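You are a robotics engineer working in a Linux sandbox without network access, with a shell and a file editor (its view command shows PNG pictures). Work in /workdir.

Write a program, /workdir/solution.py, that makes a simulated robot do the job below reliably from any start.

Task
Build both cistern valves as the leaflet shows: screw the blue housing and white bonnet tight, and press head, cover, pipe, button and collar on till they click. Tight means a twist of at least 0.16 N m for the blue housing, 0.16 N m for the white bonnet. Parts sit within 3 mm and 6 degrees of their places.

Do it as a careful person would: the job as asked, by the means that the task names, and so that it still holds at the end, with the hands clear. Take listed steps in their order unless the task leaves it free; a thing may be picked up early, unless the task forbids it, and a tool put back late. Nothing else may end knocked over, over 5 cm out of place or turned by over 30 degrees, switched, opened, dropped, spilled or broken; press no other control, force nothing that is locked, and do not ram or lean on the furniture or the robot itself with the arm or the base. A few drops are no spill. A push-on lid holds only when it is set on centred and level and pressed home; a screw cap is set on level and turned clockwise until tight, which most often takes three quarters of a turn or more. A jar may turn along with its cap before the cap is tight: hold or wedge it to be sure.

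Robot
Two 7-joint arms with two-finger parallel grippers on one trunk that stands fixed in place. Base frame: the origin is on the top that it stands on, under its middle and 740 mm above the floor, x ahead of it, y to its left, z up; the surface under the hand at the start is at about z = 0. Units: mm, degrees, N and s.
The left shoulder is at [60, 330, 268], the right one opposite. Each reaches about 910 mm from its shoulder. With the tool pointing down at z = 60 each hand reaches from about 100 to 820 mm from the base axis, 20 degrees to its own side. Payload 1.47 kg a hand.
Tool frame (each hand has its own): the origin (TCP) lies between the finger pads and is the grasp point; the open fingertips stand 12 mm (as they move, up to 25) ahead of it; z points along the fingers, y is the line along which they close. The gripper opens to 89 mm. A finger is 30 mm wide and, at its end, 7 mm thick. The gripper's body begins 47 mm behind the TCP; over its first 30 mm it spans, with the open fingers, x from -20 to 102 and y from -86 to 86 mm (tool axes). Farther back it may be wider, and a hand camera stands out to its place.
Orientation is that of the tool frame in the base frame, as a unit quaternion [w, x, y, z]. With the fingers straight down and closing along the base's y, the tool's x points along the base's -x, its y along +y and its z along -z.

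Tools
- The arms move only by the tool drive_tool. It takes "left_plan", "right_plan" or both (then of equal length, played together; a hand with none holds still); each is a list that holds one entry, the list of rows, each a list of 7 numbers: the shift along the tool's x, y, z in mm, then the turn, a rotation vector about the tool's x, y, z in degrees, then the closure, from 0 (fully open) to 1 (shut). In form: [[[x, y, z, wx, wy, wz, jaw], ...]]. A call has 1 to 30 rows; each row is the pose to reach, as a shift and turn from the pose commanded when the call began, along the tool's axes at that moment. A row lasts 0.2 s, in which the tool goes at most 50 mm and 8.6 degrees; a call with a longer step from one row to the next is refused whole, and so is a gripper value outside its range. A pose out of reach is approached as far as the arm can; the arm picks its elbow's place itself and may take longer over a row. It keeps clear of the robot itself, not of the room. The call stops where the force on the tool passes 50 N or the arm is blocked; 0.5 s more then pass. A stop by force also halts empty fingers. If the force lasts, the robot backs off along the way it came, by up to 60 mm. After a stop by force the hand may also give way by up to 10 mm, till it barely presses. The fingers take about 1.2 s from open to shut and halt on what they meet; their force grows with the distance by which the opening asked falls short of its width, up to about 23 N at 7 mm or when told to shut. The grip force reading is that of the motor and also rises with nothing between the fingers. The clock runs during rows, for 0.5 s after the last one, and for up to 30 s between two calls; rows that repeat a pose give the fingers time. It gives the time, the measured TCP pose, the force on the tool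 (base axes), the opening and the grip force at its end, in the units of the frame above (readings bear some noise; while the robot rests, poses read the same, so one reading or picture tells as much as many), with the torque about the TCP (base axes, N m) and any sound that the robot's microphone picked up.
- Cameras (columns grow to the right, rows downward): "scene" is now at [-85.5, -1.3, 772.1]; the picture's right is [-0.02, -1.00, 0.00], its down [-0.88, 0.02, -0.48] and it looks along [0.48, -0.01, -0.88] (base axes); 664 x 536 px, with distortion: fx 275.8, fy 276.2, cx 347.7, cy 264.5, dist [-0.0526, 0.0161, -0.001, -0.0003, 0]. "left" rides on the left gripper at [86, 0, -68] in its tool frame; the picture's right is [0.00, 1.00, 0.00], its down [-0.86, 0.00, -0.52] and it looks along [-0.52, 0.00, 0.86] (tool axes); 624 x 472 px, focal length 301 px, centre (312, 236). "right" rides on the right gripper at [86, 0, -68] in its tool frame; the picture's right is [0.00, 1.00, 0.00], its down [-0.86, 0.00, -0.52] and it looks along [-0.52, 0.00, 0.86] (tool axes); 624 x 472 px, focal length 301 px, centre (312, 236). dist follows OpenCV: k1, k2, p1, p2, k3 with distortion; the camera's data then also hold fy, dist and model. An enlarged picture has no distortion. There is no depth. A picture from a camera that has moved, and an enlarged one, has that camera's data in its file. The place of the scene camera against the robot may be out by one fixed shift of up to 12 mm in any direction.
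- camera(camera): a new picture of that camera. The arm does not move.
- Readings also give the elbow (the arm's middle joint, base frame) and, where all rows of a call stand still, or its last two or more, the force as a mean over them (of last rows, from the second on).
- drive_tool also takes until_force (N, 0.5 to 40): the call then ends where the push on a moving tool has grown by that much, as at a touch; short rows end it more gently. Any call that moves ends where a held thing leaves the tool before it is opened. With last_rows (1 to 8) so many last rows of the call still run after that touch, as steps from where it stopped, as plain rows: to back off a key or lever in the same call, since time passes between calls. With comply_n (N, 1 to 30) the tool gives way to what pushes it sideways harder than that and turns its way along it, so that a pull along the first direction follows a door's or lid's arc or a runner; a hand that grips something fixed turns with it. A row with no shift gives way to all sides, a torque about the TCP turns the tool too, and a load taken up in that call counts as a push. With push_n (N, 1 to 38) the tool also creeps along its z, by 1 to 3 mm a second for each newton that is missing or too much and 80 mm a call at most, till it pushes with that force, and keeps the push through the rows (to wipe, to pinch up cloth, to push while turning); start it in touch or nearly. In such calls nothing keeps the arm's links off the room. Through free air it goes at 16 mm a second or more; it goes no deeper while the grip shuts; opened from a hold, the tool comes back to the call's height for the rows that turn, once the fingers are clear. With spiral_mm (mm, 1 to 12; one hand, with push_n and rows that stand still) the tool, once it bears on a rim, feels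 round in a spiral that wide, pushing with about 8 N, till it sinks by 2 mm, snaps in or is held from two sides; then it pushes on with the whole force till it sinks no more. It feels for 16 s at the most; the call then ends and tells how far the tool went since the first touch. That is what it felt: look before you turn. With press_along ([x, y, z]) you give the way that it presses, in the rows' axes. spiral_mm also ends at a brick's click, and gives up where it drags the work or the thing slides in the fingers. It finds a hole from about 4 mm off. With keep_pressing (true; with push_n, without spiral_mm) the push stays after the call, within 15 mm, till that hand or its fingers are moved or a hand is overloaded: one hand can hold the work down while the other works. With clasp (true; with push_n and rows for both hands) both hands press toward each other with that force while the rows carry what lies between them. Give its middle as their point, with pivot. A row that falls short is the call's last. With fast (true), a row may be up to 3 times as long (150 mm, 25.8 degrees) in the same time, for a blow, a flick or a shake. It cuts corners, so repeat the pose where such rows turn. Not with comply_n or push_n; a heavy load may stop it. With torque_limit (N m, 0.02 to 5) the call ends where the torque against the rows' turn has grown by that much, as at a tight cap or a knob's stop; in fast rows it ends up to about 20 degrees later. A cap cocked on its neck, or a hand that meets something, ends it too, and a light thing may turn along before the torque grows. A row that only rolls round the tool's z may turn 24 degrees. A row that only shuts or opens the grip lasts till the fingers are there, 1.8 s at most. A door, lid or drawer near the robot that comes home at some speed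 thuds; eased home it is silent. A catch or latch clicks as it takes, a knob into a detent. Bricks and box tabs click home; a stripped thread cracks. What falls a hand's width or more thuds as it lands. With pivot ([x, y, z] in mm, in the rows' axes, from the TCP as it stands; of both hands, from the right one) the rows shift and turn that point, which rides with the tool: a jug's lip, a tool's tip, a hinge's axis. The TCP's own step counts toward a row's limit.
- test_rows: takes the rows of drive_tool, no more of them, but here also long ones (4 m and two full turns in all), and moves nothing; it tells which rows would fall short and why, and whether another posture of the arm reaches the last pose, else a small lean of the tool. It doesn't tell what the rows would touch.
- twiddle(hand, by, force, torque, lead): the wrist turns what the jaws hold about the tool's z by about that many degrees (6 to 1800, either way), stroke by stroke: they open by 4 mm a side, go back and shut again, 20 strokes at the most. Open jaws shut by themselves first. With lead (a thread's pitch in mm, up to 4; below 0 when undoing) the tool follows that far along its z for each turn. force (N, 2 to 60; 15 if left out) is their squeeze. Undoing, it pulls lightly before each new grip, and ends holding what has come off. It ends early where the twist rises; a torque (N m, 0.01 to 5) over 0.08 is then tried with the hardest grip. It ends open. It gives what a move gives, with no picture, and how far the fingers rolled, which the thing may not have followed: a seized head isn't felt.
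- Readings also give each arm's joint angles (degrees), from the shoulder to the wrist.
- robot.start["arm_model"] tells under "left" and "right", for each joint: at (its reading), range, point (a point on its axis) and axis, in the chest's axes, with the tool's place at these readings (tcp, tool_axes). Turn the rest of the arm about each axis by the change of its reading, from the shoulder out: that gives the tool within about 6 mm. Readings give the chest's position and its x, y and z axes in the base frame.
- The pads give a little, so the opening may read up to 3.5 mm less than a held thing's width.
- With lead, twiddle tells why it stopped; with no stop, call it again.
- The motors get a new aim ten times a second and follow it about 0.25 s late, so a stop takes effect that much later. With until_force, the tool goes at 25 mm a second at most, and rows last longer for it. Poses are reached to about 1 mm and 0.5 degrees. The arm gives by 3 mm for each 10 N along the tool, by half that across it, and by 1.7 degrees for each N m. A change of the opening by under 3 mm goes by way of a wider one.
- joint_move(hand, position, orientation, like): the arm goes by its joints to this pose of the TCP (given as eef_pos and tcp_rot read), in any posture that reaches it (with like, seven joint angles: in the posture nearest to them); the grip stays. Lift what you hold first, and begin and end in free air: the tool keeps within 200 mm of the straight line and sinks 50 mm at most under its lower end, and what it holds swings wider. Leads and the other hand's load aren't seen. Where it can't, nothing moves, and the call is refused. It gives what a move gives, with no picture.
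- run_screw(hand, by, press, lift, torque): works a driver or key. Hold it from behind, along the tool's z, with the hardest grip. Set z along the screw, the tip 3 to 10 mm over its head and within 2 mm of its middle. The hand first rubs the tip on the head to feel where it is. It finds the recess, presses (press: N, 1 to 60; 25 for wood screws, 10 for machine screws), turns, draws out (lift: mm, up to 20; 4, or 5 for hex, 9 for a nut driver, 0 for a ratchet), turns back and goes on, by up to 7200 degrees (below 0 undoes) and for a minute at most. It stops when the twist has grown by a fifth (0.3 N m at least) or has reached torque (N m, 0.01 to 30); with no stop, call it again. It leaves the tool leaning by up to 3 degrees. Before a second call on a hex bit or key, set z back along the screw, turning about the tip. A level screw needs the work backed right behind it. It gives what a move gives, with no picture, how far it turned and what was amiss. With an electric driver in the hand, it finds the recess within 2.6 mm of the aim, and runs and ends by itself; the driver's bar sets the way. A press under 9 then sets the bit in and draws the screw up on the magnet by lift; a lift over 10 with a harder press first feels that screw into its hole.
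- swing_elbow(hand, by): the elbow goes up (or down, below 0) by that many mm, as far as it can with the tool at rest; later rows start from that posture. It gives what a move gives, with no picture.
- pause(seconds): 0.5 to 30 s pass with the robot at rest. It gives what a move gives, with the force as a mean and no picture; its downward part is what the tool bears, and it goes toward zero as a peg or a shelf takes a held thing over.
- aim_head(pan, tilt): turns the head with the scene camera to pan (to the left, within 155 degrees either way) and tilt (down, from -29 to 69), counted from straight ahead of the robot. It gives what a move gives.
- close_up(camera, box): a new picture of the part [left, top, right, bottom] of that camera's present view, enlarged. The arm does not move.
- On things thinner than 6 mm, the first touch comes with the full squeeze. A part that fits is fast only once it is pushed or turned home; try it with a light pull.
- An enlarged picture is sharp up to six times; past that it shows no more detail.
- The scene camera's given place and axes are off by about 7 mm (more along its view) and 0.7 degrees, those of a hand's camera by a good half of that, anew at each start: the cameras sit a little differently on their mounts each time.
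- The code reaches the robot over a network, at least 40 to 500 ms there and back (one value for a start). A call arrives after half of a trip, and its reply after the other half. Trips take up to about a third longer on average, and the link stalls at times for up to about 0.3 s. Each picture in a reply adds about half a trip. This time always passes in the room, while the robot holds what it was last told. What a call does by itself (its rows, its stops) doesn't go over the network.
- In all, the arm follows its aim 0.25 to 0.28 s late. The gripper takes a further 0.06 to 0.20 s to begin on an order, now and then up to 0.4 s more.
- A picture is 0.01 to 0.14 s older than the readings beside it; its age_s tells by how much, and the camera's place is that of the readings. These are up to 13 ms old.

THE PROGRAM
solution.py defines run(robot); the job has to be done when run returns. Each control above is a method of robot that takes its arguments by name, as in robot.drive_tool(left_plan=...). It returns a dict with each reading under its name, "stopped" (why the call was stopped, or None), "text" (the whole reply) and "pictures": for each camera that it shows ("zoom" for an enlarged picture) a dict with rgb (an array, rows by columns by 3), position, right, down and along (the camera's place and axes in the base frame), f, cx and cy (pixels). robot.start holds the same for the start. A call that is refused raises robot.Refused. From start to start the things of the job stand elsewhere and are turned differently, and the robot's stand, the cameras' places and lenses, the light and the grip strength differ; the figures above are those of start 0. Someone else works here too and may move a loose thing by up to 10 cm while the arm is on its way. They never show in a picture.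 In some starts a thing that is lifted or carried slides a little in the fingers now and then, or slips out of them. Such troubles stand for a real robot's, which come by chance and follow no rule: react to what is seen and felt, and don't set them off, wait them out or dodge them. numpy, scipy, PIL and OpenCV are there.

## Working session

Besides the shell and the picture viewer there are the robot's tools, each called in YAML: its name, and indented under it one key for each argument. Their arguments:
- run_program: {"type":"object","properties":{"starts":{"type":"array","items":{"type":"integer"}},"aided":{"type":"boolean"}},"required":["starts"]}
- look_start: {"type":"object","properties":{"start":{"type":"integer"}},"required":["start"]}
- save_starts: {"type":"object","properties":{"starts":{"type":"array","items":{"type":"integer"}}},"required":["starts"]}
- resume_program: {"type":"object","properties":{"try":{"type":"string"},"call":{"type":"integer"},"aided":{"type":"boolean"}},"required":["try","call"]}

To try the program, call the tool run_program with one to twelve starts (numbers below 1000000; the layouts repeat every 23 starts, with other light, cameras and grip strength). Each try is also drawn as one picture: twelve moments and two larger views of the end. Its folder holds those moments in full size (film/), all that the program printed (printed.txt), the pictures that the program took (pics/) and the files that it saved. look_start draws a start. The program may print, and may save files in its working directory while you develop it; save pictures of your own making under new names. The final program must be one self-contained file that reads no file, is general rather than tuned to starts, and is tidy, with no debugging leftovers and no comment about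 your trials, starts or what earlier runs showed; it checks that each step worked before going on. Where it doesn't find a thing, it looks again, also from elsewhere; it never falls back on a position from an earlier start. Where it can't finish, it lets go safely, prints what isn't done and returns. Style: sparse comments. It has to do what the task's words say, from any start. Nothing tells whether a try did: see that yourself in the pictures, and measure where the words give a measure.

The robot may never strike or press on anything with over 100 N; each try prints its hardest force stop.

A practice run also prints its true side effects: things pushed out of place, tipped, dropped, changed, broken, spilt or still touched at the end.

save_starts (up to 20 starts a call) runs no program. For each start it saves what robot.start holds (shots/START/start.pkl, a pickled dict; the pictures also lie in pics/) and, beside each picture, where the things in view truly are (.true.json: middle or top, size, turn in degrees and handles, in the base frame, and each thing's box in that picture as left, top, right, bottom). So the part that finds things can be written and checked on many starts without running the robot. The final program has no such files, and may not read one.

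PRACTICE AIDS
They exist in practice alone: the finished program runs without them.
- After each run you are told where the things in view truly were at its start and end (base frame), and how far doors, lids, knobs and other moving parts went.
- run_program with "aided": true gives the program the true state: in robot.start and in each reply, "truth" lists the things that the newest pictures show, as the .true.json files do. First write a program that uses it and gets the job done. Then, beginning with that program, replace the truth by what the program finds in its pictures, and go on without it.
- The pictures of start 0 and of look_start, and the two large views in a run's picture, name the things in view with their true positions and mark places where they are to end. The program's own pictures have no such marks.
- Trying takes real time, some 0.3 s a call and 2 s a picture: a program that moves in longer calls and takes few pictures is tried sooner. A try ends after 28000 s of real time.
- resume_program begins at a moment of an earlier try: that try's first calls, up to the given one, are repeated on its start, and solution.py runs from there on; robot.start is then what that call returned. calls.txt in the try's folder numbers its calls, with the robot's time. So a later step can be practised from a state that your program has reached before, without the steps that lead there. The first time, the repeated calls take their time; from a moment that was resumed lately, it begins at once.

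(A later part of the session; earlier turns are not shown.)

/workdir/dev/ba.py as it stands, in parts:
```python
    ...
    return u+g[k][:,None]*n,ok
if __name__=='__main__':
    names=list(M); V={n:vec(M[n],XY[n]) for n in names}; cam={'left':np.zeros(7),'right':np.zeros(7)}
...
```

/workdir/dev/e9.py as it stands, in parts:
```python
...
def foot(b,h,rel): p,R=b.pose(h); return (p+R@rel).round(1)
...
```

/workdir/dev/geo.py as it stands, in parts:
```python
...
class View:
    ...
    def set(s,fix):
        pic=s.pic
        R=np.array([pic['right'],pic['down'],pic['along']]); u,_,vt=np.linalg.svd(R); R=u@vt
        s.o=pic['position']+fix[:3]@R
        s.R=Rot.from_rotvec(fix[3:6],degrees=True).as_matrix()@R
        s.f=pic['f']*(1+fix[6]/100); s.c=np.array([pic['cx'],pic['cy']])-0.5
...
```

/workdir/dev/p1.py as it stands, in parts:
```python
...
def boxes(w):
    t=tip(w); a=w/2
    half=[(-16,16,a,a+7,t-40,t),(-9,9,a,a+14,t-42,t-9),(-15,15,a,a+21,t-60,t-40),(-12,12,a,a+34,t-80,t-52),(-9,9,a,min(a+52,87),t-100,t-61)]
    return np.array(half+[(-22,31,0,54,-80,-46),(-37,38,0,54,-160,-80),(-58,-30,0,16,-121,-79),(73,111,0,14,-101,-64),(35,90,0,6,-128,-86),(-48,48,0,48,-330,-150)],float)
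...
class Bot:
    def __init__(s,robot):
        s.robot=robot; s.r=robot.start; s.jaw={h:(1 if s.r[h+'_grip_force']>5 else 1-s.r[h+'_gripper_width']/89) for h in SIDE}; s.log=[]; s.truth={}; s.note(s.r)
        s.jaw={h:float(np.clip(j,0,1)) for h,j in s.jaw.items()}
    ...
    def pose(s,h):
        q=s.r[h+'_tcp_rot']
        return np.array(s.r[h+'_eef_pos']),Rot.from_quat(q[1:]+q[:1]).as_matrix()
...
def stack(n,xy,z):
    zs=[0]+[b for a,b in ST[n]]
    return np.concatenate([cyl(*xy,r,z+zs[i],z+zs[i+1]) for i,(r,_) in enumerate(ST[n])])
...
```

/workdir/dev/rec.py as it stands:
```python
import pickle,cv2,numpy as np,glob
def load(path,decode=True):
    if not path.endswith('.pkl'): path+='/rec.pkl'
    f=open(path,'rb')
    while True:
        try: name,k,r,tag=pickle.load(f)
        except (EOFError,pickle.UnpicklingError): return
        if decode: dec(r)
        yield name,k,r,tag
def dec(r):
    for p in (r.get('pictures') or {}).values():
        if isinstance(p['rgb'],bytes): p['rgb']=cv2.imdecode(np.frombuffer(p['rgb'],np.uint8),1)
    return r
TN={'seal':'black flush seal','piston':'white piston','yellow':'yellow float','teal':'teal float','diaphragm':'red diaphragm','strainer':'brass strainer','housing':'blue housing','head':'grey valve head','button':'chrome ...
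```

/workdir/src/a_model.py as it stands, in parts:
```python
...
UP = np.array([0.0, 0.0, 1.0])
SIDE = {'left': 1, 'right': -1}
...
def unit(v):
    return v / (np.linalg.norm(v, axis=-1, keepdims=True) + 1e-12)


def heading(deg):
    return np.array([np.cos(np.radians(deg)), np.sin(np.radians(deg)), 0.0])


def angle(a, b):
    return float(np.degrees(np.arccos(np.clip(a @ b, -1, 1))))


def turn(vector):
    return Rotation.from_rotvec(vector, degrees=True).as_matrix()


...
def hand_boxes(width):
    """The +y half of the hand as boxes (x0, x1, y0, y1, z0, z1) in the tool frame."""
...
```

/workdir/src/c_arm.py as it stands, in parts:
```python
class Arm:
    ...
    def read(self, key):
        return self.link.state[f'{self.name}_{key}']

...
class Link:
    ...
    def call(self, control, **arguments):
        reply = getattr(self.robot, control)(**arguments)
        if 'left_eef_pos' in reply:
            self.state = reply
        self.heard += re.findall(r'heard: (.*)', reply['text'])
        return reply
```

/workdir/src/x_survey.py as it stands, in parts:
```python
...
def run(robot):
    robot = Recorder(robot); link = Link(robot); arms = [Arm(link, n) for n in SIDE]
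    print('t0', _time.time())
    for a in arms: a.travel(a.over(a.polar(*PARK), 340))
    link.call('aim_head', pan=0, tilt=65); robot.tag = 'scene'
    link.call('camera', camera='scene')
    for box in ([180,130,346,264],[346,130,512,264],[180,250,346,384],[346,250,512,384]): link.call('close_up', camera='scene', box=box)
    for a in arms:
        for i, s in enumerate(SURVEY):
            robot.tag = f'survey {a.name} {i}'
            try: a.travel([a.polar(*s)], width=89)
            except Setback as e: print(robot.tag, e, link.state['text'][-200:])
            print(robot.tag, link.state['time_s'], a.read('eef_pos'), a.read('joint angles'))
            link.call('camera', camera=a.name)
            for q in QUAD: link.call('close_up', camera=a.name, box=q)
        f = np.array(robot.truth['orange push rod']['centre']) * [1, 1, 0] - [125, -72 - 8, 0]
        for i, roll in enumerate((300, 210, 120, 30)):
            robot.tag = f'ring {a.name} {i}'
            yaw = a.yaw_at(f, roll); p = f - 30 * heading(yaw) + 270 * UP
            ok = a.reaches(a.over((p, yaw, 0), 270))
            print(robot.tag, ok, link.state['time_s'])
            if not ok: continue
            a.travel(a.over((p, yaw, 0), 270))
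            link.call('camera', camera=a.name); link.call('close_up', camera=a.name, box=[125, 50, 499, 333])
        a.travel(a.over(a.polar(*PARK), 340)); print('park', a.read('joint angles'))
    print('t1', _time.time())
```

```bash
cd /workdir/src && cat >> a_model.py <<'EOF'


@dataclass(frozen=True, eq=False)
class Shape:
    """A turned piece: (radius, top) of each step from the foot up, and the bore seen from above."""
    name: str
    colour: str
    steps: tuple
    bore: float = 0.0

    @property
    def height(self):
        return self.steps[-1][1]

    @property
    def radius(self):
        return max(r for r, _ in self.steps)

    @property
    def sections(self):
        return [(r, low, top) for (r, top), (_, low) in zip(self.steps, ((0, 0),) + self.steps)]


@dataclass(frozen=True, eq=False)
class Part(Shape):
    """Heights: entry is the top of what the part goes over, seat is where its foot ends up,
    and grips are the fingertips' heights over its foot, the best first."""
    post: str = ''
    entry: float = 0.0
    seat: float = 0.0
    joint: str = 'loose'
    width: float = 0.0
    grips: tuple = ()
    socket: float = 0.0
    reversible: bool = False


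PARTS = (
    Part('seal', 'black', ((21.3, 8.7),), 6.0, 'flush', 95, 46, 'loose', 43, (1.5,), 6.0, True),
    Part('teal float', 'teal', ((26.9, 44.4),), 13.8, 'fill', 145, 60, 'loose', 54, (22, 33), 13.8, True),
    Part('strainer', 'brass', ((5.9, 33),), 0, 'fill', 145, 125, 'loose', 12, (22, 25), 0, True),
    Part('piston', 'white', ((21, 6), (12, 86.3)), 5.4, 'flush', 95, 55, 'loose', 24, (55, 68), 5.4),
    Part('diaphragm', 'red', ((12.6, 8.5),), 6.5, 'fill', 159, 145, 'loose', 25, (1.5,), 6.5, True),
    Part('yellow float', 'yellow', ((21.5, 29.3),), 12.7, 'flush', 142, 61, 'loose', 43, (14, 20), 12.7, True),
    Part('bonnet', 'white', ((21.1, 35.4), (12, 44.8)), 0, 'fill', 159, 133, 'screw', 42, (10, 22), 13.5),
    Part('housing', 'blue', ((28.5, 19.5), (27.8, 117.3)), 24.5, 'flush', 142, 30, 'screw', 56, (82, 95), 23.5),
    Part('cover', 'green', ((18.9, 16.8),), 0, 'fill', 179, 169, 'click', 38, (3, 8), 12.5),
    Part('head', 'grey', ((24.1, 8.8), (28.4, 19.6), (16, 29.4)), 4.6, 'flush', 148, 140, 'click', 57, (10,), 4.6),
    Part('pipe', 'purple', ((13.5, 11.7), (9, 59.6)), 5.8, 'nipple', 46, 30, 'click', 18, (35, 45), 5.8),
    Part('rod', 'orange', ((3.9, 105.5),), 0, 'flush', 170, 96, 'loose', 8, (84,), 0, True),
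    Part('spring', 'steel', ((7.7, 21.1),), 0, 'flush', 202, 170, 'loose', 16, (5, 10), 0, True),
    Part('button', 'chrome', ((14.7, 16.8),), 0, 'flush', 202, 192, 'click', 30, (2.5, 7), 4.5),
    Part('collar', 'chrome', ((21, 33.3), (25.9, 41.2)), 16.5, 'flush', 210, 160, 'click', 52, (24, 33), 16.5),
)
PART = {part.name: part for part in PARTS}

# Each post with its offset along the plate.
POSTS = {
    'flush': (Shape('flush post', 'white', ((23, 16.3), (4.9, 64.5))), 60.0),
    'fill': (Shape('fill post', 'white', ((17.9, 28.5), (13, 114.4)), 6.45), -45.0),
    'nipple': (Shape('nipple', 'white', ((5.45, 14.7),)), -100.0),
}
PLATE, RACK, LEAFLET = (99.2, 249.0, 29.3), (36.0, 111.0, 22.0), (193.0, 420.0, 265.0)
PLATE_TOP, ROD_OFFSET, ROD_FOOT = 30.0, 28.0, 6.0
ARM_BASE = Shape('arm base', 'white', ((64, 14), (47, 260)))
POLE = Shape('pole', 'black', ((52, 45), (36, 300)))


def ring(radius, z, count):
    a = np.arange(count) * 2 * np.pi / count
    return np.stack([radius * np.cos(a), radius * np.sin(a), np.full(count, float(z))], 1)


class Body:
    """A shape somewhere in the room."""

    def __init__(self, shape, foot, axis=UP):
        self.shape, self.foot, self.axis = shape, np.array(foot, float), unit(np.array(axis, float))
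        side = unit(np.cross(self.axis, [0, 1, 0] if abs(self.axis[1]) < 0.9 else [1, 0, 0]))
        self.frame = np.stack([side, np.cross(self.axis, side), self.axis])

    @property
    def middle(self):
        return self.foot + self.axis * self.shape.height / 2

    @property
    def lean(self):
        return angle(self.axis, UP)

    def moved(self, shift, spin=(0, 0, 0)):
        axis = turn(spin) @ self.axis
        return Body(self.shape, self.middle + shift - axis * self.shape.height / 2, axis)

    def cylinders(self):
        return np.array([[*self.foot + low * self.axis, *self.axis, r, top - low] for r, low, top in self.shape.sections])

    def skin(self, spacing=5.0, margin=0.0):
        """Points on the surface; the margin keeps them off its edges."""
        rings, sections = [], self.shape.sections
        radii = [self.shape.socket if isinstance(self.shape, Part) else 0] + [s[0] for s in sections] + [self.shape.bore]
        spread = lambda a, b: np.linspace(a + margin, b - margin, int((b - a) / spacing) + 2) if b - a > 2 * margin else [(a + b) / 2]
        for r, low, top in sections:
            rings += [(r, z) for z in spread(low, top)]
        for z, a, b in zip([0] + [s[2] for s in sections], radii, radii[1:]):
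            rings += [(r, z) for r in spread(min(a, b), max(a, b))]
        return self.foot + np.concatenate([ring(r, z, max(6, int(6.3 * r / spacing))) for r, z in rings]) @ self.frame

    def outline(self, eye):
        """Points and tangents of the edges that show from the eye."""
        shape, sections = self.shape, self.shape.sections
        o = self.frame @ (eye - self.foot)
        radii = [0] + [s[0] for s in sections] + [0]
        rims = [(r, low) for (r, low, _), under in zip(sections, radii) if r > under]
        rims += [(r, top) for (r, _, top), above in zip(sections, radii[2:]) if r > above]
        rims += [(r, z) for r, z in ((shape.bore, shape.height), (getattr(shape, 'socket', 0), 0)) if r]
        points = [ring(r, z, int(np.clip(2.5 * r, 16, 48))) for r, z in rims]
        tangents = [unit(np.cross(UP, p)) for p in points]
        for r, low, top in sections:
            if np.hypot(o[0], o[1]) > r:
                count = max(2, int((top - low) / 3))
                z = low + (top - low) * (np.arange(count) + 0.5) / count
                for side in (-1, 1):
                    a = np.degrees(np.arctan2(o[1], o[0]) + side * np.arccos(r / np.hypot(o[0], o[1])))
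                    points.append(r * heading(a) + z[:, None] * UP)
                    tangents.append(np.tile(UP, (count, 1)))
        return self.foot + np.concatenate(points) @ self.frame, np.concatenate(tangents) @ self.frame


class Block:
    """A box that stands on the table."""

    def __init__(self, size, centre, yaw):
        self.size, self.yaw = np.array(size), yaw
        self.middle = np.array([centre[0], centre[1], size[2] / 2])
        self.R = turn(UP * yaw)

    def at(self, x, y, z):
        return self.middle * [1, 1, 0] + np.stack(np.broadcast_arrays(x, y, z), -1) @ self.R.T

    def moved(self, shift, spin=(0, 0, 0)):
        return Block(self.size, self.middle + shift, self.yaw + spin[2])

    def cylinders(self):
        return np.zeros((0, 8))

    def grid(self, spacing):
        return np.meshgrid(*[np.linspace(-s / 2, s / 2, int(s / spacing) + 2) for s in self.size[:2]])

    def skin(self, spacing=5.0):
        x, y = self.grid(spacing)
        rim = (abs(x) == x.max()) | (abs(y) == y.max())
        walls = [self.at(x[rim], y[rim], z) for z in np.arange(2, self.size[2], spacing * 1.5)]
        return np.concatenate([self.at(x.ravel(), y.ravel(), self.size[2] + 0.7)] + walls)

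    def outline(self, eye):
        a, b, top = self.size / [2, 2, 1]
        u, v = np.linspace(-0.92, 0.92, 16), np.linspace(-0.96, 0.96, 32)
        sides = [self.at(a * u, s * b, top) for s in (-1, 1)] + [self.at(s * a, b * v, top) for s in (-1, 1)]
        return np.concatenate(sides), np.repeat(self.R.T[:2], [32, 64], 0)
EOF
cat > b_vision.py <<'EOF'


# Colours as log(red/green), log(blue/green) and log brightness over the table's: middle, spread.
TABLE_TINT = np.array([0.27, -0.28, 0.0])
COLOURS = {
    'table': ((0.27, -0.28, -0.1), (0.07, 0.08, 0.6)),
    'white': ((0.02, -0.02, 0.75), (0.08, 0.09, 0.4)),
    'grey': ((0.0, 0.02, 0.3), (0.07, 0.08, 0.4)),
    'neutral': ((0.0, 0.0, 0.4), (0.09, 0.1, 0.9)),
    'black': ((0.03, -0.03, -0.9), (0.09, 0.1, 0.5)),
    'teal': ((-0.9, -0.05, 0.0), (0.5, 0.1, 0.6)),
    'green': ((-0.55, -0.55, -0.1), (0.25, 0.2, 0.6)),
    'blue': ((-0.45, 0.45, -0.2), (0.4, 0.25, 0.6)),
    'purple': ((0.5, 0.85, -0.3), (0.3, 0.35, 0.6)),
    'red': ((1.3, -0.1, -0.5), (0.4, 0.2, 0.6)),
    'yellow': ((0.17, -1.1, 0.2), (0.1, 0.45, 0.6)),
    'orange': ((0.6, -0.75, 0.1), (0.2, 0.35, 0.5)),
    'brass': ((0.55, -0.9, -0.4), (0.3, 0.4, 0.9)),
    'wood': ((0.22, -0.4, 0.65), (0.08, 0.12, 0.25)),
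    'steel': ((0.05, -0.05, 0.1), (0.1, 0.1, 0.9)),
    'chrome': ((0.05, -0.05, 0.1), (0.1, 0.1, 0.9)),
}


def sample(image, pixels):
    flat = pixels.reshape(len(pixels), -1, 2).astype(np.float32)
    values = cv2.remap(image, flat[..., 0], flat[..., 1], cv2.INTER_LINEAR)
    return values.reshape(pixels.shape[:-1] + image.shape[2:])


def behind_cylinders(points, eye, cylinders, slack=0.4):
    start, axis, radius, length = cylinders[:, :3], cylinders[:, 3:6], cylinders[:, 6], cylinders[:, 7]
    q, d = points[:, None] - start, (eye - points)[:, None]
    qz, dz = (q * axis).sum(2), (d * axis).sum(2) + 1e-9
    q, d = q - qz[..., None] * axis, d - dz[..., None] * axis
    a, b = (slack - qz) / dz, (length - slack - qz) / dz
    near, far = np.maximum(np.minimum(a, b), 0), np.minimum(np.maximum(a, b), 1)
    t = np.clip(-(q * d).sum(2) / ((d * d).sum(2) + 1e-9), near, far)
    return ((far > near) & (np.linalg.norm(q + t[..., None] * d, axis=2) < radius - slack)).any(1)


def behind_boxes(points, eye, origin, R, boxes):
    q, d = ((points - origin) @ R)[:, None], ((eye - points) @ R)[:, None] + 1e-9
    a, b = (boxes[:, 0::2] - q) / d, (boxes[:, 1::2] - q) / d
    return (np.minimum(np.maximum(a, b).min(2), 1) > np.maximum(np.minimum(a, b).max(2), 0)).any(1)


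class Camera:
    """How a hand camera truly sits on its mount (shift and turn in its own axes), and its colour cast."""

    def __init__(self):
        self.mount, self.table = np.zeros(6), None


class View:
    def __init__(self, picture, camera, tool, width):
        self.camera, self.tool, self.place = camera, tool, np.array(picture['position'], float)
        u, _, vt = np.linalg.svd([picture['right'], picture['down'], picture['along']])
        self.axes = u @ vt
        self.focal, self.centre = picture['f'], np.array([picture['cx'], picture['cy']]) - 0.5
        fingers = hand_boxes(width)[:5] + [0, 0, 0.5, 2, 0, 1]
        self.fingers = np.concatenate([fingers, fingers[:, [0, 1, 3, 2, 4, 5]] * [1, 1, -1, -1, 1, 1]])
        rgb = picture['rgb'].astype(np.float32)
        self.size = np.array(rgb.shape[1::-1])
        soft = cv2.GaussianBlur(np.sqrt(rgb + 8), (0, 0), 0.9)
        self.slopes = cv2.Sobel(soft, -1, 1, 0) / 8, cv2.Sobel(soft, -1, 0, 1) / 8
        r, g, b = cv2.split(np.log(cv2.GaussianBlur(rgb, (0, 0), 0.7) + 6))
        tint = np.dstack([r - g, b - g, (r + g + b) / 3])
        brown = tint[(abs(tint[..., :2] - TABLE_TINT[:2]) < 0.14).all(2) & (tint[..., 2] > 3.6)]
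        if len(brown) > 0.1 * r.size or camera.table is None:
            camera.table = np.median(brown, 0)
        self.tint = (tint - camera.table + TABLE_TINT).astype(np.float32)
        self.aim()

    def aim(self):
        self.eye = self.place + self.camera.mount[:3] @ self.axes
        self.R = turn(self.camera.mount[3:]) @ self.axes

    def project(self, points):
        q = (points - self.eye) @ self.R.T
        return self.centre + self.focal * q[..., :2] / np.maximum(q[..., 2:], 1)

    def scale(self, point):
        """Pixels per millimetre."""
        return self.focal / max((point - self.eye) @ self.R[2], 1)

    def jacobian(self, points):
        q = (points - self.eye) @ self.R.T
        return self.focal / q[..., 2:, None] * (self.R[:2] - (q[..., :2] / q[..., 2:])[..., None] * self.R[2])

    def frames(self, points):
        pixels = self.project(points)
        return ((pixels > 3) & (pixels < self.size - 4)).all(-1)

    def shows(self, points, things):
        seen = self.frames(points) & ~behind_boxes(points, self.eye, *self.tool, self.fingers)
        seen &= ~behind_cylinders(points, self.eye, np.concatenate([thing.cylinders() for thing in things]))
        for block in (thing for thing in things if isinstance(thing, Block)):
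            box = np.outer(block.size / 2 - 1, [-1, 1]).reshape(1, 6)
            seen &= ~behind_boxes(points, self.eye, block.middle, block.R, box)
        return seen

    def free_pixels(self):
        free = np.ones(self.size[::-1], np.float32)
        for box in self.fingers[[0, 1, 2, 5, 6, 7]]:
            corners = np.stack(np.meshgrid(*box.reshape(3, 2)), -1).reshape(-1, 3) @ self.tool[1].T + self.tool[0]
            cv2.fillConvexPoly(free, cv2.convexHull(self.project(corners).astype(np.int32)), 0)
        return free

    def likeness(self, colour, pixels=None):
        middle, spread = np.float32(COLOURS[colour])
        tint = self.tint if pixels is None else sample(self.tint, pixels)
        return 1 / (1 + ((((tint - middle) / spread) ** 2).sum(-1) / 4) ** 2)

    def edges(self, thing, others):
        """The visible outline: points, pixels, normals in the picture, and the share that is in sight."""
        points, tangents = thing.outline(self.eye)
        front = ~behind_cylinders(points, self.eye, thing.cylinders())
        points, tangents = points[front], tangents[front]
        seen = self.shows(points, others)
        points, tangents = points[seen], tangents[seen]
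        along = unit(np.einsum('nij,nj->ni', self.jacobian(points), tangents))
        return points, self.project(points), along[:, ::-1] * [-1, 1], seen.mean()

    def strength(self, pixels, normals):
        """How clearly an edge with that normal runs through each pixel."""
        gx, gy = (sample(slope, pixels) for slope in self.slopes)
        nx, ny = normals[:, 0, None, None], normals[:, 1, None, None]
        return np.linalg.norm(gx * nx + gy * ny, axis=-1) - np.linalg.norm(gx * ny - gy * nx, axis=-1)

    def match(self, pixels, normals, reach):
        """Each pixel's distance to the picture's edge along its normal, and whether there is one."""
        offsets = np.linspace(-reach, reach, 2 * int(reach * 4) + 1)
        strength = self.strength(pixels[:, None] + offsets[:, None] * normals[:, None], normals)
        best = (strength * np.exp(-0.5 * (offsets / reach) ** 2)).argmax(1)
        found = (best > 0) & (best < len(offsets) - 1) & (strength[np.arange(len(best)), best] > 0.12)
        return offsets[best], found

    def residuals(self, thing, others, reach, slide=np.zeros(2)):
        """Outline points, the gaps to the picture's edges in mm, and the gaps' gradients."""
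        points, pixels, normals, _ = self.edges(thing, others)
        if len(points) < 8:
            return np.zeros((0, 3)), np.zeros(0), np.zeros((0, 3))
        scale = self.scale(thing.middle)
        gaps, found = self.match(pixels + slide, normals, max(reach * scale, 1.5))
        gradients = np.einsum('ni,nij->nj', normals, self.jacobian(points))
        return points[found], (gaps + normals @ slide)[found] / scale, gradients[found] / scale


def shift_grid(reach, step, directions):
    steps = np.arange(-int(reach / step), int(reach / step) + 1) * step
    return np.stack(np.meshgrid(*[steps] * len(directions)), -1).reshape(-1, len(directions)) @ np.array(directions)


def best_shift(thing, views, others, shifts):
    """The shift at which the outline best fits all views, with its score."""
    total, weight = np.zeros(len(shifts)), 0.3
    for view in views:
        points, pixels, normals, share = view.edges(thing, others)
        if share > 0.3:
            every = slice(None, None, 1 + len(points) // 90)
            moved = view.project(points[every, None] + shifts)
            total += share * np.tanh(view.strength(moved, normals[every]) / 0.4).mean(0)
            weight += share
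    return shifts[total.argmax()], total.max() / weight


def solve(J, gaps, prior, rounds=5):
    """Robust least squares for J x = gaps, with a pull of x toward zero."""
    x = np.zeros(J.shape[1])
    for softness in np.geomspace(max(3 * np.median(abs(gaps)), 0.3), 0.3, rounds):
        weighted = J.T / (1 + ((gaps - J @ x) / softness) ** 2)
        x = np.linalg.solve(weighted @ J + np.diag(prior), weighted @ gaps)
    return x


def columns(points, gradients, middle, freedoms):
    return np.hstack([gradients, np.radians(np.cross(points - middle, gradients))]) @ freedoms.T


def refine(thing, views, others, freedoms, reaches=(2.0, 1.2, 0.8)):
    """Fits the outline to the pictures. A freedom is a shift in mm and a turn in degrees."""
    for reach in reaches:
        points, gaps, gradients = map(np.concatenate, zip(*[view.residuals(thing, others, reach) for view in views]))
        if len(gaps) < 12:
            break
        step = solve(columns(points, gradients, thing.middle, freedoms), gaps, np.full(len(freedoms), 0.05)) @ freedoms
        thing = thing.moved(step[:3], step[3:])
    return thing


SLIDE, SLIDE_AND_TURN = np.eye(6)[:2], np.eye(6)[[0, 1, 5]]


def calibrate(cameras, views, groups, others, reach, slides=None):
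    """Adjusts the cameras' mounts and the places of rigid groups of things together."""
    blocks, all_gaps = [], []
    for view in views:
        for g, group in enumerate(groups):
            for thing in group:
                if slides is not None and view not in slides:
                    continue
                points, gaps, gradients = view.residuals(thing, others, reach, slides[view] if slides else np.zeros(2))
                J = np.zeros((len(gaps), 6 * len(cameras) + 3 * len(groups)))
                c, k = 6 * cameras.index(view.camera), 6 * len(cameras) + 3 * g
                J[:, c:c + 3] = -gradients @ view.axes.T
                J[:, c + 3:c + 6] = np.radians(np.cross(points - view.eye, gradients)) @ view.R.T
                J[:, k:k + 3] = columns(points, gradients, group[0].middle, SLIDE_AND_TURN)
                blocks.append(J)
                all_gaps.append(gaps)
    J = np.concatenate(blocks)
    x = solve(J, np.concatenate(all_gaps), np.full(J.shape[1], 0.05), rounds=8)
    for camera, step in zip(cameras, x[:6 * len(cameras)].reshape(-1, 6)):
        camera.mount = camera.mount + step
    for view in views:
        view.aim()
    steps = x[6 * len(cameras):].reshape(-1, 3) @ SLIDE_AND_TURN
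    return [group[0].moved(step[:3], step[3:]) for group, step in zip(groups, steps)]


class TopView:
    """The table as a grid, onto which several views are gathered."""
    CELL = 3.0

    def __init__(self, views):
        self.views = [(view, view.free_pixels()) for view in views]
        x, y = np.meshgrid(np.arange(-150, 790, self.CELL), np.arange(-760, 760, self.CELL), indexing='ij')
        self.grid = np.dstack([x, y, 0 * x])

    def gather(self, colour, height):
        total, weight = 0, 0.5
        for view, free in self.views:
            layers = sample(np.dstack([view.likeness(colour) * free, free]), view.project(self.grid + height * UP))
            total, weight = total + layers[..., 0], weight + layers[..., 1]
        return total / weight

    def peaks(self, image, count, apart):
        tops = np.argwhere(image == cv2.dilate(image, np.ones((2 * int(apart / self.CELL) + 1,) * 2, np.uint8)))
        order = np.argsort(-image[tuple(tops.T)])[:count]
        return [self.grid[i, j] for i, j in tops[order]]

    def rectangle(self, image, size, yaws, border=18.0, open_back=False):
        """The best place for a patch of that size with a different border: (centre, yaw, score)."""
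        half = int((np.hypot(*size) / 2 + border) / self.CELL)
        offsets = np.dstack(np.mgrid[-half:half + 1, -half:half + 1]) * self.CELL
        best = None, 0.0, -1.0
        for yaw in yaws:
            local = offsets @ turn(UP * yaw)[:2, :2]
            out = (abs(local) - np.array(size) / 2).max(2)
            inside, around = out < 0, (out >= 0) & (out < border) & ((local[..., 0] < size[0] / 2) | (not open_back))
            fit = cv2.filter2D(image, -1, inside / inside.sum() - around / around.sum(), borderType=cv2.BORDER_CONSTANT)
            _, score, _, (j, i) = cv2.minMaxLoc(fit)
            if score > best[2]:
                best = self.grid[i, j], float(yaw), score
        return best
EOF
cat > ../dev/t1.py <<'EOF'
import sys,time; sys.path.insert(0,'/workdir/dev')
from rec import *; from mont import mont
for f in ('a_model','b_vision'): exec(open(f'/workdir/src/{f}.py').read())
np.set_printoptions(precision=2,suppress=True,linewidth=170)
def mk(r,hand,cams):
    w,x,y,z=r[hand+'_tcp_rot']; pic=list(r['pictures'].values())[0]
    v=View(pic,cams[hand],(np.array(r[hand+'_eef_pos']),Rotation.from_quat([x,y,z,w]).as_matrix()),r[hand+'_gripper_width']); v.rgb=pic['rgb']; return v
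def posts(plate): return [Body(s,plate.at(0,d,PLATE_TOP)) for s,d in POSTS.values()]
def survey(run):
    cams={h:Camera() for h in SIDE}; S=[];Rg=[];truth={}
    for n,k,r,tag in load(run):
        for t in r.get('truth') or []: truth[t['name']]=t
        if tag.startswith('survey') and n=='camera': S.append(mk(r,k['camera'],cams))
        if tag.startswith('ring') and n=='close_up': Rg.append(mk(r,k['camera'],cams))
    t=time.time(); top=TopView(S); c,yaw,sc=top.rectangle(top.gather('neutral',30),PLATE[:2],range(-90,90,5)); print('plate',c,yaw,sc,time.time()-t)
    opts=[]
    for y in (yaw,yaw+180):
        plate=Block(PLATE,c,y); G=[plate]+posts(plate); sl={}; tot=0
        for v in S+Rg:
            E=[v.edges(g,G) for g in G]
            if min(e[3] for e in E[:3])<.5: continue
            px=np.concatenate([e[1] for e in E])[::3]; nn=np.concatenate([e[2] for e in E])[::3]
            sh=shift_grid(14*v.scale(c),1.5,np.eye(2)); s=np.tanh(v.strength(px[:,None]+sh,nn)/.4).mean(0); sl[v]=sh[s.argmax()]; tot+=s.max()
        opts.append((tot/len(sl),plate,sl))
    print([o[0] for o in opts]); _,plate,sl=max(opts,key=lambda o:o[0]); C=list(cams.values())
    for reach in (3,2,1.2,.8):
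        G=[plate]+posts(plate); plate,=calibrate(C,S+Rg,[G],G,reach,sl); sl=None
        print(plate.middle,round(plate.yaw,2),C[0].mount,C[1].mount,time.time()-t)
    return cams,S,Rg,truth,plate
if __name__=='__main__':
  data={}
  for run in sys.argv[1:]:
    cams,S,Rg,truth,plate=survey(run)
    B={n:Body(p,[*truth[TN[n.split()[0]]]['centre'][:2],6 if n=='rod' else 0]) for n,p in PART.items()}
    for it in range(2):
        G=[plate]+posts(plate); O=G+list(B.values()); C=list(cams.values())
        out=calibrate(C,S+Rg,[G]+[[b] for b in B.values()],O,1.5); plate=out[0]; B=dict(zip(B,out[1:]))
        print(plate.middle,round(plate.yaw,2),C[0].mount,C[1].mount)
    print({n:(b.foot[:2]-truth[TN[n.split()[0]]]['centre'][:2]).round(1).tolist() for n,b in B.items()})
    for n,b in B.items():
        for v in S+Rg:
            P=b.skin(4,2); P=P[v.shows(P,O)]
            if len(P): data.setdefault(n,[]).append(sample(v.tint,v.project(P)))
    top=TopView(S)
    print('rack',top.rectangle(top.gather('wood',22),RACK[:2],range(-90,90,5),10),B['rod'].foot)
    w=top.gather('white',3); print('leaf',top.rectangle(w,(24,420),range(-45,45,2),20,True),truth.get('leaflet'))
  for n,d in data.items(): print(n,*np.percentile(np.concatenate(d),[10,50,90],axis=0).T)
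EOF
cd /workdir && python3 dev/t1.py runs/014_start1 runs/014_start3 runs/014_start8
```

```text
Traceback (most recent call last):
  File "/workdir/dev/t1.py", line 33, in <module>
    cams,S,Rg,truth,plate=survey(run)
                          ~~~~~~^^^^^
  File "/workdir/dev/t1.py", line 13, in survey
    if tag.startswith('survey') and n=='camera': S.append(mk(r,k['camera'],cams))
                                                          ~~^^^^^^^^^^^^^^^^^^^^
  File "/workdir/dev/t1.py", line 6, in mk
    w,x,y,z=r[hand+'_tcp_rot']; pic=list(r['pictures'].values())[0]
            ~^^^^^^^^^^^^^^^^^
KeyError: 'left_tcp_rot'
```

```bash
cd /workdir && python3 - <<'EOF'
s=open('dev/t1.py').read()
s=s.replace("def mk(r,hand,cams):\n    w,x,y,z=r[hand+'_tcp_rot']; pic=list(r['pictures'].values())[0]","def mk(r,hand,cams,st):\n    pic=list(r['pictures'].values())[0]; r=st; w,x,y,z=r[hand+'_tcp_rot']")
s=s.replace("mk(r,k['camera'],cams)","mk(r,k['camera'],cams,st)").replace("        for t in r.get('truth') or []","        if 'left_eef_pos' in r: st=r\n        for t in r.get('truth') or []")
open('dev/t1.py','w').write(s)
EOF
python3 -c "
import sys; sys.path.insert(0,'dev')
from rec import *
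for n,k,r,t in load('runs/014_start1',False):
    if n=='camera' and 'survey' in t: print(list(r), r['text'], {a:b for a,b in list(r['pictures'].values())[0].items() if a!='rgb'}); break
"
python3 dev/t1.py runs/014_start1 runs/014_start3 runs/014_start8
```

```text
['stopped', 'text', 'taken', 'truth', 'pictures'] taken {'position': array([337.8,  42.8, 449.8]), 'right': array([-7.e-04,  1.e+00, -8.e-04]), 'down': array([0.9609, 0.001 , 0.2767]), 'along': array([ 2.767e-01, -6.000e-04, -9.609e-01]), 'f': 300.9, 'cx': 312.0, 'cy': 236.0, 'age_s': 0.118}
plate [294. 200.   0.] 0.0 0.735613226890564 0.8076562881469727
[np.float64(0.7135266850141455), np.float64(0.28863626615553284)]
[294.18 200.51  14.65] -0.1 [ 0.22  0.97 -3.9  -0.37  0.14 -0.19] [ 3.15  1.86  5.61  0.16  0.24 -0.34] 1.2074742317199707
[294.21 200.5   14.65] -0.06 [ 0.4   1.04 -4.32 -0.36  0.18 -0.17] [ 3.04  1.81  5.7   0.17  0.23 -0.34] 1.2962415218353271
[294.22 200.49  14.65] -0.05 [ 0.48  1.01 -4.49 -0.35  0.19 -0.16] [ 3.03  1.75  5.75  0.18  0.23 -0.34] 1.380136489868164
[294.24 200.48  14.65] -0.05 [ 0.51  0.98 -4.55 -0.34  0.2  -0.16] [ 3.04  1.71  5.78  0.19  0.24 -0.34] 1.4629852771759033
[294.22 200.49  14.65] -0.05 [ 0.58  1.04 -4.65 -0.35  0.21 -0.17] [ 2.98  1.71  5.83  0.18  0.22 -0.33]
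[294.21 200.49  14.65] -0.05 [ 0.58  1.07 -4.67 -0.36  0.21 -0.17] [ 2.94  1.71  5.85  0.18  0.21 -0.32]
{'seal': [-0.8, 0.4], 'teal float': [-0.6, 0.1], 'strainer': [-0.8, 0.8], 'piston': [-0.9, 0.7], 'diaphragm': [-1.1, 0.5], 'yellow float': [-1.5, 0.4], 'bonnet': [-1.1, 0.2], 'housing': [-0.4, -0.1], 'cover': [-1.1, 0.1], 'head': [-1.2, 0.5], 'pipe': [-0.8, 0.7], 'rod': [-0.8, 0.3], 'spring': [0.1, 0.3], 'button': [0.2, -0.4], 'collar': [-0.3, 1.0]}
rack (array([420., 101.,   0.]), 0.0, 0.5302794575691223) [419.23 128.35   6.  ]
leaf (array([588., 242.,   0.]), 5.0, 0.7541642189025879) {'name': 'leaflet', 'centre': [675.0, 247.0, 133.0], 'size': [420.0, 193.0, 265.0], 'yaw': -86.0, 'tilt': 0, 'foot_top_z': [0.0, 265.0]}
plate [192. 101.   0.] 0.0 0.6011866927146912 0.6874790191650391
[np.float64(0.7428775065953888), np.float64(0.2745122008196373)]
[194.7   99.5   14.65] -0.06 [-2.68 -2.56  2.26 -0.25  0.33  0.09] [ 1.22 -5.18  1.13 -0.08 -0.14  0.15] 1.2136216163635254
[194.72  99.5   14.65] -0.04 [-3.   -2.88  2.21 -0.19  0.27  0.11] [ 1.26 -5.61  1.27 -0.01 -0.13  0.2 ] 1.358644723892212
[194.72  99.51  14.65] -0.03 [-3.06 -2.98  2.18 -0.16  0.25  0.12] [ 1.29 -5.79  1.32  0.02 -0.12  0.22] 1.4946773052215576
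[194.73  99.51  14.65] -0.03 [-3.09 -3.02  2.18 -0.15  0.24  0.13] [ 1.29 -5.9   1.35  0.04 -0.12  0.22] 1.6321828365325928
[194.73  99.51  14.65] -0.01 [-3.11 -3.    2.26 -0.16  0.24  0.12] [ 1.23 -5.75  1.38  0.02 -0.15  0.26]
[194.73  99.51  14.65] -0.01 [-3.11 -2.99  2.31 -0.17  0.24  0.12] [ 1.21 -5.7   1.4   0.01 -0.15  0.27]
{'seal': [-0.2, -0.0], 'teal float': [-0.2, -0.1], 'strainer': [0.0, -0.4], 'piston': [-0.7, 0.2], 'diaphragm': [-0.8, -0.3], 'yellow float': [-0.3, 0.0], 'bonnet': [-0.5, -0.4], 'housing': [-0.2, -0.7], 'cover': [-0.3, -0.2], 'head': [-0.0, -0.6], 'pipe': [-0.7, -0.7], 'rod': [-0.2, -0.4], 'spring': [-0.2, -0.5], 'button': [-0.4, -0.5], 'collar': [-0.9, 0.5]}
rack (array([321.,  -1.,   0.]), 0.0, 0.5369532108306885) [319.78  27.58   6.  ]
leaf (array([483.,  56.,   0.]), -3.0, 0.7728976011276245) {'name': 'leaflet', 'centre': [570.0, 52.0, 133.0], 'size': [420.0, 193.0, 265.0], 'yaw': -92.0, 'tilt': 0, 'foot_top_z': [0.0, 265.0]}
plate [ 243. -148.    0.] 0.0 0.6904423236846924 0.5609016418457031
[np.float64(0.7159577981031657), np.float64(0.28898674930696494)]
[ 243.91 -149.83   14.65] -0.01 [-3.13  1.38 -0.42  0.04 -0.21  0.14] [-1.76  0.01 -5.6  -0.23  0.36  0.11] 0.9227619171142578
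[ 243.9  -149.86   14.65] -0.04 [-3.16  1.63 -0.35 -0.01 -0.21  0.13] [-1.9  -0.05 -6.08 -0.2   0.34  0.11] 1.010840892791748
[ 243.91 -149.86   14.65] -0.04 [-3.15  1.68 -0.34 -0.02 -0.21  0.13] [-1.91 -0.12 -6.22 -0.19  0.34  0.11] 1.0988996028900146
[ 243.91 -149.86   14.65] -0.04 [-3.15  1.71 -0.34 -0.02 -0.21  0.13] [-1.91 -0.13 -6.27 -0.18  0.34  0.11] 1.1836400032043457
[ 243.9  -149.87   14.65] -0.04 [-3.06  1.84 -0.27 -0.04 -0.2   0.12] [-1.89 -0.07 -6.25 -0.2   0.34  0.12]
[ 243.9  -149.87   14.65] -0.04 [-3.03  1.89 -0.24 -0.05 -0.19  0.12] [-1.93 -0.05 -6.24 -0.2   0.33  0.12]
{'seal': [-0.7, -0.3], 'teal float': [-1.1, -0.1], 'strainer': [-1.0, 0.2], 'piston': [-0.9, -0.2], 'diaphragm': [-1.3, -0.0], 'yellow float': [-1.5, 0.2], 'bonnet': [-1.3, 0.2], 'housing': [-1.3, 0.4], 'cover': [-1.0, 0.2], 'head': [-1.3, -0.4], 'pipe': [-1.2, 0.0], 'rod': [-1.0, 0.2], 'spring': [-0.7, -0.2], 'button': [-1.4, 0.2], 'collar': [-1.0, 0.2]}
rack (array([ 369., -250.,    0.]), 0.0, 0.5007518529891968) [ 369.04 -221.84    6.  ]
leaf (array([543., -94.,   0.]), -3.0, 0.7806150317192078) {'name': 'leaflet', 'centre': [629.0, -98.0, 133.0], 'size': [420.0, 193.0, 265.0], 'yaw': -92.0, 'tilt': 0, 'foot_top_z': [0.0, 265.0]}
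seal [0.03 0.11 0.3 ] [-0.27 -0.1  -0.03] [-1.76 -1.15 -0.66]
teal float [-1.04 -0.62 -0.09] [-0.29 -0.12 -0.04] [-1.27 -0.31  0.45]
strainer [0.17 0.39 0.75] [-1.16 -0.66 -0.34] [-1.45 -0.59  0.38]
piston [0.01 0.04 0.1 ] [-0.15 -0.07 -0.03] [0.15 0.58 0.83]
diaphragm [0.73 1.06 1.38] [-0.34 -0.19 -0.12] [-1.39 -0.36 -0.13]
yellow float [0.1  0.19 0.34] [-1.39 -0.74 -0.48] [-0.92  0.03  0.64]
bonnet [0.   0.04 0.12] [-0.15 -0.06 -0.02] [0.01 0.58 0.87]
housing [-0.44 -0.12  0.12] [-0.01  0.32  0.55] [-1.12 -0.44 -0.  ]
cover [-0.6  -0.41 -0.05] [-0.8  -0.54 -0.41] [-1.4  -0.26  0.04]
head [0.   0.02 0.14] [-0.11 -0.01  0.02] [-0.93  0.18  0.51]
pipe [0.28 0.47 0.74] [0.13 0.6  0.96] [-1.19 -0.45  0.02]
rod [0.28 0.52 0.72] [-1.04 -0.62 -0.35] [-0.38  0.    0.39]
spring [0.   0.08 0.21] [-0.24 -0.08  0.  ] [-0.72 -0.04  0.59]
button [0.01 0.16 0.38] [-0.45 -0.15  0.01] [-1.05 -0.05  0.95]
collar [0.04 0.17 0.38] [-0.55 -0.21 -0.05] [-0.94 -0.15  0.63]
```

```bash
cd /workdir && python3 - <<'EOF'
import re
s=open('src/b_vision.py').read()
a=s.index("COLOURS = {"); b=s.index("def sample")
s=s[:a]+'''COLOURS = {
    'table': ((0.27, -0.28, -0.1), (0.07, 0.08, 0.6)),
    'white': ((0.03, -0.05, 0.65), (0.08, 0.09, 0.35)),
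    'grey': ((0.02, -0.01, 0.2), (0.07, 0.08, 0.35)),
    'neutral': ((0.0, 0.0, 0.4), (0.09, 0.1, 0.9)),
    'black': ((0.06, -0.06, -1.3), (0.1, 0.11, 0.45)),
    'teal': ((-0.7, -0.1, -0.2), (0.3, 0.11, 0.7)),
    'green': ((-0.42, -0.52, -0.25), (0.2, 0.15, 0.7)),
    'blue': ((-0.2, 0.35, -0.45), (0.25, 0.22, 0.6)),
    'purple': ((0.5, 0.65, -0.45), (0.22, 0.3, 0.6)),
    'red': ((1.1, -0.18, -0.45), (0.3, 0.14, 0.6)),
    'yellow': ((0.19, -0.95, 0.1), (0.1, 0.28, 0.6)),
    'orange': ((0.58, -0.72, 0.05), (0.15, 0.25, 0.45)),
    'brass': ((0.42, -0.85, -0.5), (0.25, 0.25, 0.8)),
    'wood': ((0.22, -0.4, 0.65), (0.08, 0.12, 0.25)),
    'steel': ((0.06, -0.06, 0.0), (0.09, 0.1, 0.8)),
    'chrome': ((0.07, -0.07, 0.1), (0.09, 0.1, 0.8)),
}


'''+s[b:]
s=s.replace('''def solve(J''','''def agreement(body, views, others):
    """How well the pictures bear a body out, by outline and by colour, and how much of it was in sight."""
    skin = body.skin(4.0, 1.5)
    edge = colour = sight = 0.0
    for view in views:
        _, pixels, normals, share = view.edges(body, others)
        seen = skin[view.shows(skin, [body] + others)] if share > 0.3 else []
        if len(seen):
            near = pixels[:, None] + np.array([-1, 0, 1])[:, None] * max(0.5, 0.4 * view.scale(body.foot)) * normals[:, None]
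            edge += share * np.tanh(view.strength(near, normals).max(1) / 0.4).mean()
            colour += share * view.likeness(body.shape.colour, view.project(seen)).mean()
            sight += share
    return edge / (sight + 0.05), colour / (sight + 0.05), sight


def solve(J''')
open('src/b_vision.py','w').write(s)
EOF
cat > dev/t2.py <<'EOF'
exec(open('/workdir/dev/t1.py').read().split("if __name__")[0])
for run in sys.argv[1:]:
    cams,S,Rg,truth,plate=survey(run)
    O=[plate]+posts(plate)+[Body(ARM_BASE,[60,y,0]) for y in (330,-330)]+[Body(POLE,[0,0,0])]
    top=TopView(S); t=time.time(); sh=shift_grid(7.5,1.5,np.eye(3)[:2])
    for n,p in PART.items():
        z=6 if n=='rod' else 0; tr=np.array(truth[TN[n.split()[0]]]['centre'][:2])
        im=top.gather(p.colour,z+p.height*(.9 if p.height<50 else .6)); im=cv2.GaussianBlur(im,(0,0),max(p.radius*.6/3,.7))
        im[(abs(top.grid[...,1])>690)|(top.grid[...,0]>720)|(top.grid[...,0]<-90)]=0
        res=[]
        for i,c in enumerate(top.peaks(im,25,max(p.radius,12))):
            b=Body(p,c+z*UP); s,e=best_shift(b,S,O,sh); b=b.moved(s)
            if e<.15: continue
            b=refine(b,S,O,SLIDE,(1.5,)); e,c,w=agreement(b,S,O)
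            near=min(truth,key=lambda k:np.linalg.norm(b.foot[:2]-truth[k]['centre'][:2])); d=np.linalg.norm(b.foot[:2]-truth[near]['centre'][:2])
            res.append((e+.5*c,f'{"*" if np.linalg.norm(b.foot[:2]-tr)<3 else ""}#{i} e{e:.2f} c{c:.2f} w{w:.1f} '+(near.split()[-1] if d<25 else str(b.foot[:2].round()))))
        print(f'{n:13}',' | '.join(r[1] for r in sorted(res)[::-1][:3]))
    print(time.time()-t)
EOF
python3 dev/t2.py runs/014_start1 runs/014_start3 runs/014_start8 | grep -v '^\['
```

```text
plate [294. 200.   0.] 0.0 0.735613226890564 0.8093628883361816
seal          *#0 e0.95 c0.60 w9.0 seal | #24 e0.71 c0.09 w3.0 button | #3 e0.60 c0.28 w5.6 head
teal float    *#0 e0.98 c0.81 w8.2 float | #17 e0.62 c0.12 w4.0 collar | #13 e0.59 c0.12 w6.8 bonnet
strainer      *#12 e0.92 c0.53 w7.0 strainer | #0 e0.42 c0.79 w2.0 [ 664. -680.] | #11 e0.56 c0.47 w8.6 [419.  73.]
piston        *#16 e0.71 c0.66 w4.0 piston | #13 e0.48 c0.73 w6.7 bonnet | #1 e0.28 c0.92 w4.4 [613. 256.]
diaphragm     *#0 e0.93 c0.75 w5.1 diaphragm | #16 e0.25 c0.18 w7.7 strainer | #9 e0.22 c0.19 w9.0 [373. 270.]
yellow float  *#0 e0.92 c0.44 w3.0 float | #1 e0.34 c0.32 w9.0 [420. 101.]
bonnet        *#15 e0.87 c0.72 w6.9 bonnet | #18 e0.63 c0.45 w6.0 head | #21 e0.40 c0.85 w1.0 [ 84. 363.]
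housing       *#0 e0.89 c0.79 w5.5 housing | #4 e0.34 c0.29 w5.6 [317. 195.] | #17 e0.38 c0.13 w6.4 bonnet
cover         *#0 e0.94 c0.76 w8.9 cover | #10 e0.67 c0.06 w2.7 [39.  2.] | #6 e0.61 c0.09 w8.6 [420.  61.]
head          *#8 e0.88 c0.72 w5.3 head | #9 e0.54 c0.71 w1.4 [ 75. 294.] | #3 e0.38 c0.76 w6.0 [613. 115.]
pipe          *#0 e0.87 c0.74 w8.0 pipe | #13 e0.36 c0.10 w2.0 [717. 500.] | #1 e0.34 c0.10 w5.0 [598. 163.]
rod           *#0 e0.74 c0.73 w8.6 rod | #1 e0.37 c0.22 w1.6 [ 230. -686.]
spring        #6 e0.47 c0.97 w6.0 [574. 395.] | #11 e0.42 c0.91 w6.2 [583. 297.] | #16 e0.37 c0.91 w5.7 [623.  41.]
button        #18 e0.63 c0.93 w5.6 head | #21 e0.51 c0.92 w5.6 head | #22 e0.35 c0.92 w5.6 [593. 226.]
collar        #0 e0.66 c0.95 w2.5 [300. 264.] | *#22 e0.83 c0.53 w4.0 collar | #11 e0.64 c0.65 w6.0 head
17.66200041770935
plate [192. 101.   0.] 0.0 0.6011866927146912 0.8976452350616455
seal          *#0 e0.97 c0.52 w3.7 seal | #17 e0.70 c0.10 w7.0 piston | #3 e0.60 c0.24 w3.9 head
teal float    *#0 e0.95 c0.47 w3.8 float | #6 e0.62 c0.22 w2.5 [205. 157.] | #21 e0.63 c0.14 w7.6 bonnet
strainer      *#0 e0.90 c0.66 w9.0 strainer | #20 e0.53 c0.51 w7.0 [345.  36.] | #19 e0.52 c0.50 w7.0 rod
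piston        *#21 e0.90 c0.80 w6.6 piston | #19 e0.52 c0.81 w7.5 bonnet | #0 e0.23 c0.94 w8.1 [497. 165.]
diaphragm     *#0 e0.95 c0.84 w9.0 diaphragm | #17 e0.28 c0.16 w9.0 strainer | #2 e0.21 c0.18 w7.7 [287.  38.]
yellow float  #0 e0.70 c0.49 w8.4 float | #14 e0.38 c0.25 w7.0 rod | #13 e0.34 c0.30 w7.2 [318.  -1.]
bonnet        *#16 e0.94 c0.88 w7.6 bonnet | #18 e0.57 c0.64 w4.1 head | #19 e0.46 c0.69 w6.8 piston
housing       #0 e0.62 c0.55 w2.3 housing | #3 e0.31 c0.25 w6.4 [496.  15.] | #6 e0.22 c0.18 w6.1 [233. 108.]
cover         *#0 e0.90 c0.64 w8.0 cover | #14 e0.67 c0.08 w7.6 [319. -40.] | #19 e0.63 c0.07 w7.0 piston
head          *#4 e0.84 c0.74 w3.7 head | #8 e0.56 c0.72 w1.3 [ 75. 295.] | #13 e0.61 c0.43 w7.8 bonnet
pipe          *#0 e0.83 c0.56 w5.8 pipe | #2 e0.34 c0.10 w8.4 [486. -14.] | #12 e0.29 c0.12 w3.6 seal
rod           *#0 e0.82 c0.63 w6.7 rod | #13 e0.39 c0.23 w1.4 [ 179. -675.]
spring        #2 e0.56 c0.94 w9.0 [486. 208.] | #5 e0.50 c0.85 w8.8 [484. 101.] | #3 e0.45 c0.92 w7.0 piston
button        #5 e0.69 c0.95 w7.0 piston | #0 e0.34 c0.92 w8.0 [500. -67.] | #9 e0.35 c0.89 w9.0 [492. 217.]
collar        #2 e0.70 c0.90 w2.8 [201. 160.] | #19 e0.68 c0.61 w7.7 bonnet | #10 e0.47 c0.87 w3.9 [204.  56.]
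15.073572635650635
plate [ 243. -148.    0.] 0.0 0.6904423236846924 0.820232629776001
seal          *#0 e0.96 c0.61 w7.4 seal | #3 e0.59 c0.18 w9.0 head | #2 e0.48 c0.18 w6.5 collar
teal float    *#0 e0.95 c0.50 w4.1 float | #4 e0.61 c0.24 w2.9 [255. -89.] | #11 e0.62 c0.21 w8.7 head
strainer      *#1 e0.83 c0.75 w7.9 strainer | #18 e0.50 c0.55 w9.0 [ 393. -202.] | #0 e0.36 c0.83 w2.0 [584. 638.]
piston        *#17 e0.88 c0.89 w8.7 piston | #18 e0.47 c0.79 w8.9 bonnet | #20 e0.41 c0.62 w8.2 head
diaphragm     *#0 e0.95 c0.84 w6.0 diaphragm
yellow float  #0 e0.54 c0.46 w5.7 float | #12 e0.42 c0.24 w9.0 rod
bonnet        *#15 e0.94 c0.89 w9.0 bonnet | #19 e0.62 c0.60 w9.0 head | #18 e0.48 c0.77 w9.0 piston
housing       *#0 e0.90 c0.75 w4.9 housing | #8 e0.31 c0.22 w7.9 head | #7 e0.32 c0.17 w6.0 [279. -92.]
cover         *#0 e0.94 c0.70 w4.6 cover | #5 e0.66 c0.07 w2.8 [39. -1.] | #14 e0.61 c0.08 w9.0 rod
head          *#5 e0.93 c0.83 w9.0 head | #9 e0.59 c0.68 w1.0 [  73. -295.] | #14 e0.61 c0.46 w9.0 bonnet
pipe          *#0 e0.89 c0.87 w9.0 pipe | #1 e0.33 c0.10 w6.7 [ 540. -172.] | #12 e0.28 c0.12 w7.6 seal
rod           *#0 e0.77 c0.66 w8.5 rod | #17 e0.50 c0.25 w1.3 [546. 684.] | #5 e0.45 c0.33 w1.6 [617. 679.]
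spring        #6 e0.50 c0.95 w6.0 [544.  59.] | #12 e0.50 c0.88 w6.0 [542. -49.] | #0 e0.41 c0.91 w9.0 head
button        #5 e0.60 c0.93 w9.0 head | #3 e0.56 c0.94 w9.0 piston | #6 e0.46 c0.92 w9.0 bonnet
collar        #1 e0.76 c0.93 w3.0 [250. -90.] | *#14 e0.86 c0.65 w6.2 collar | #13 e0.63 c0.83 w8.8 head
15.216072082519531
```

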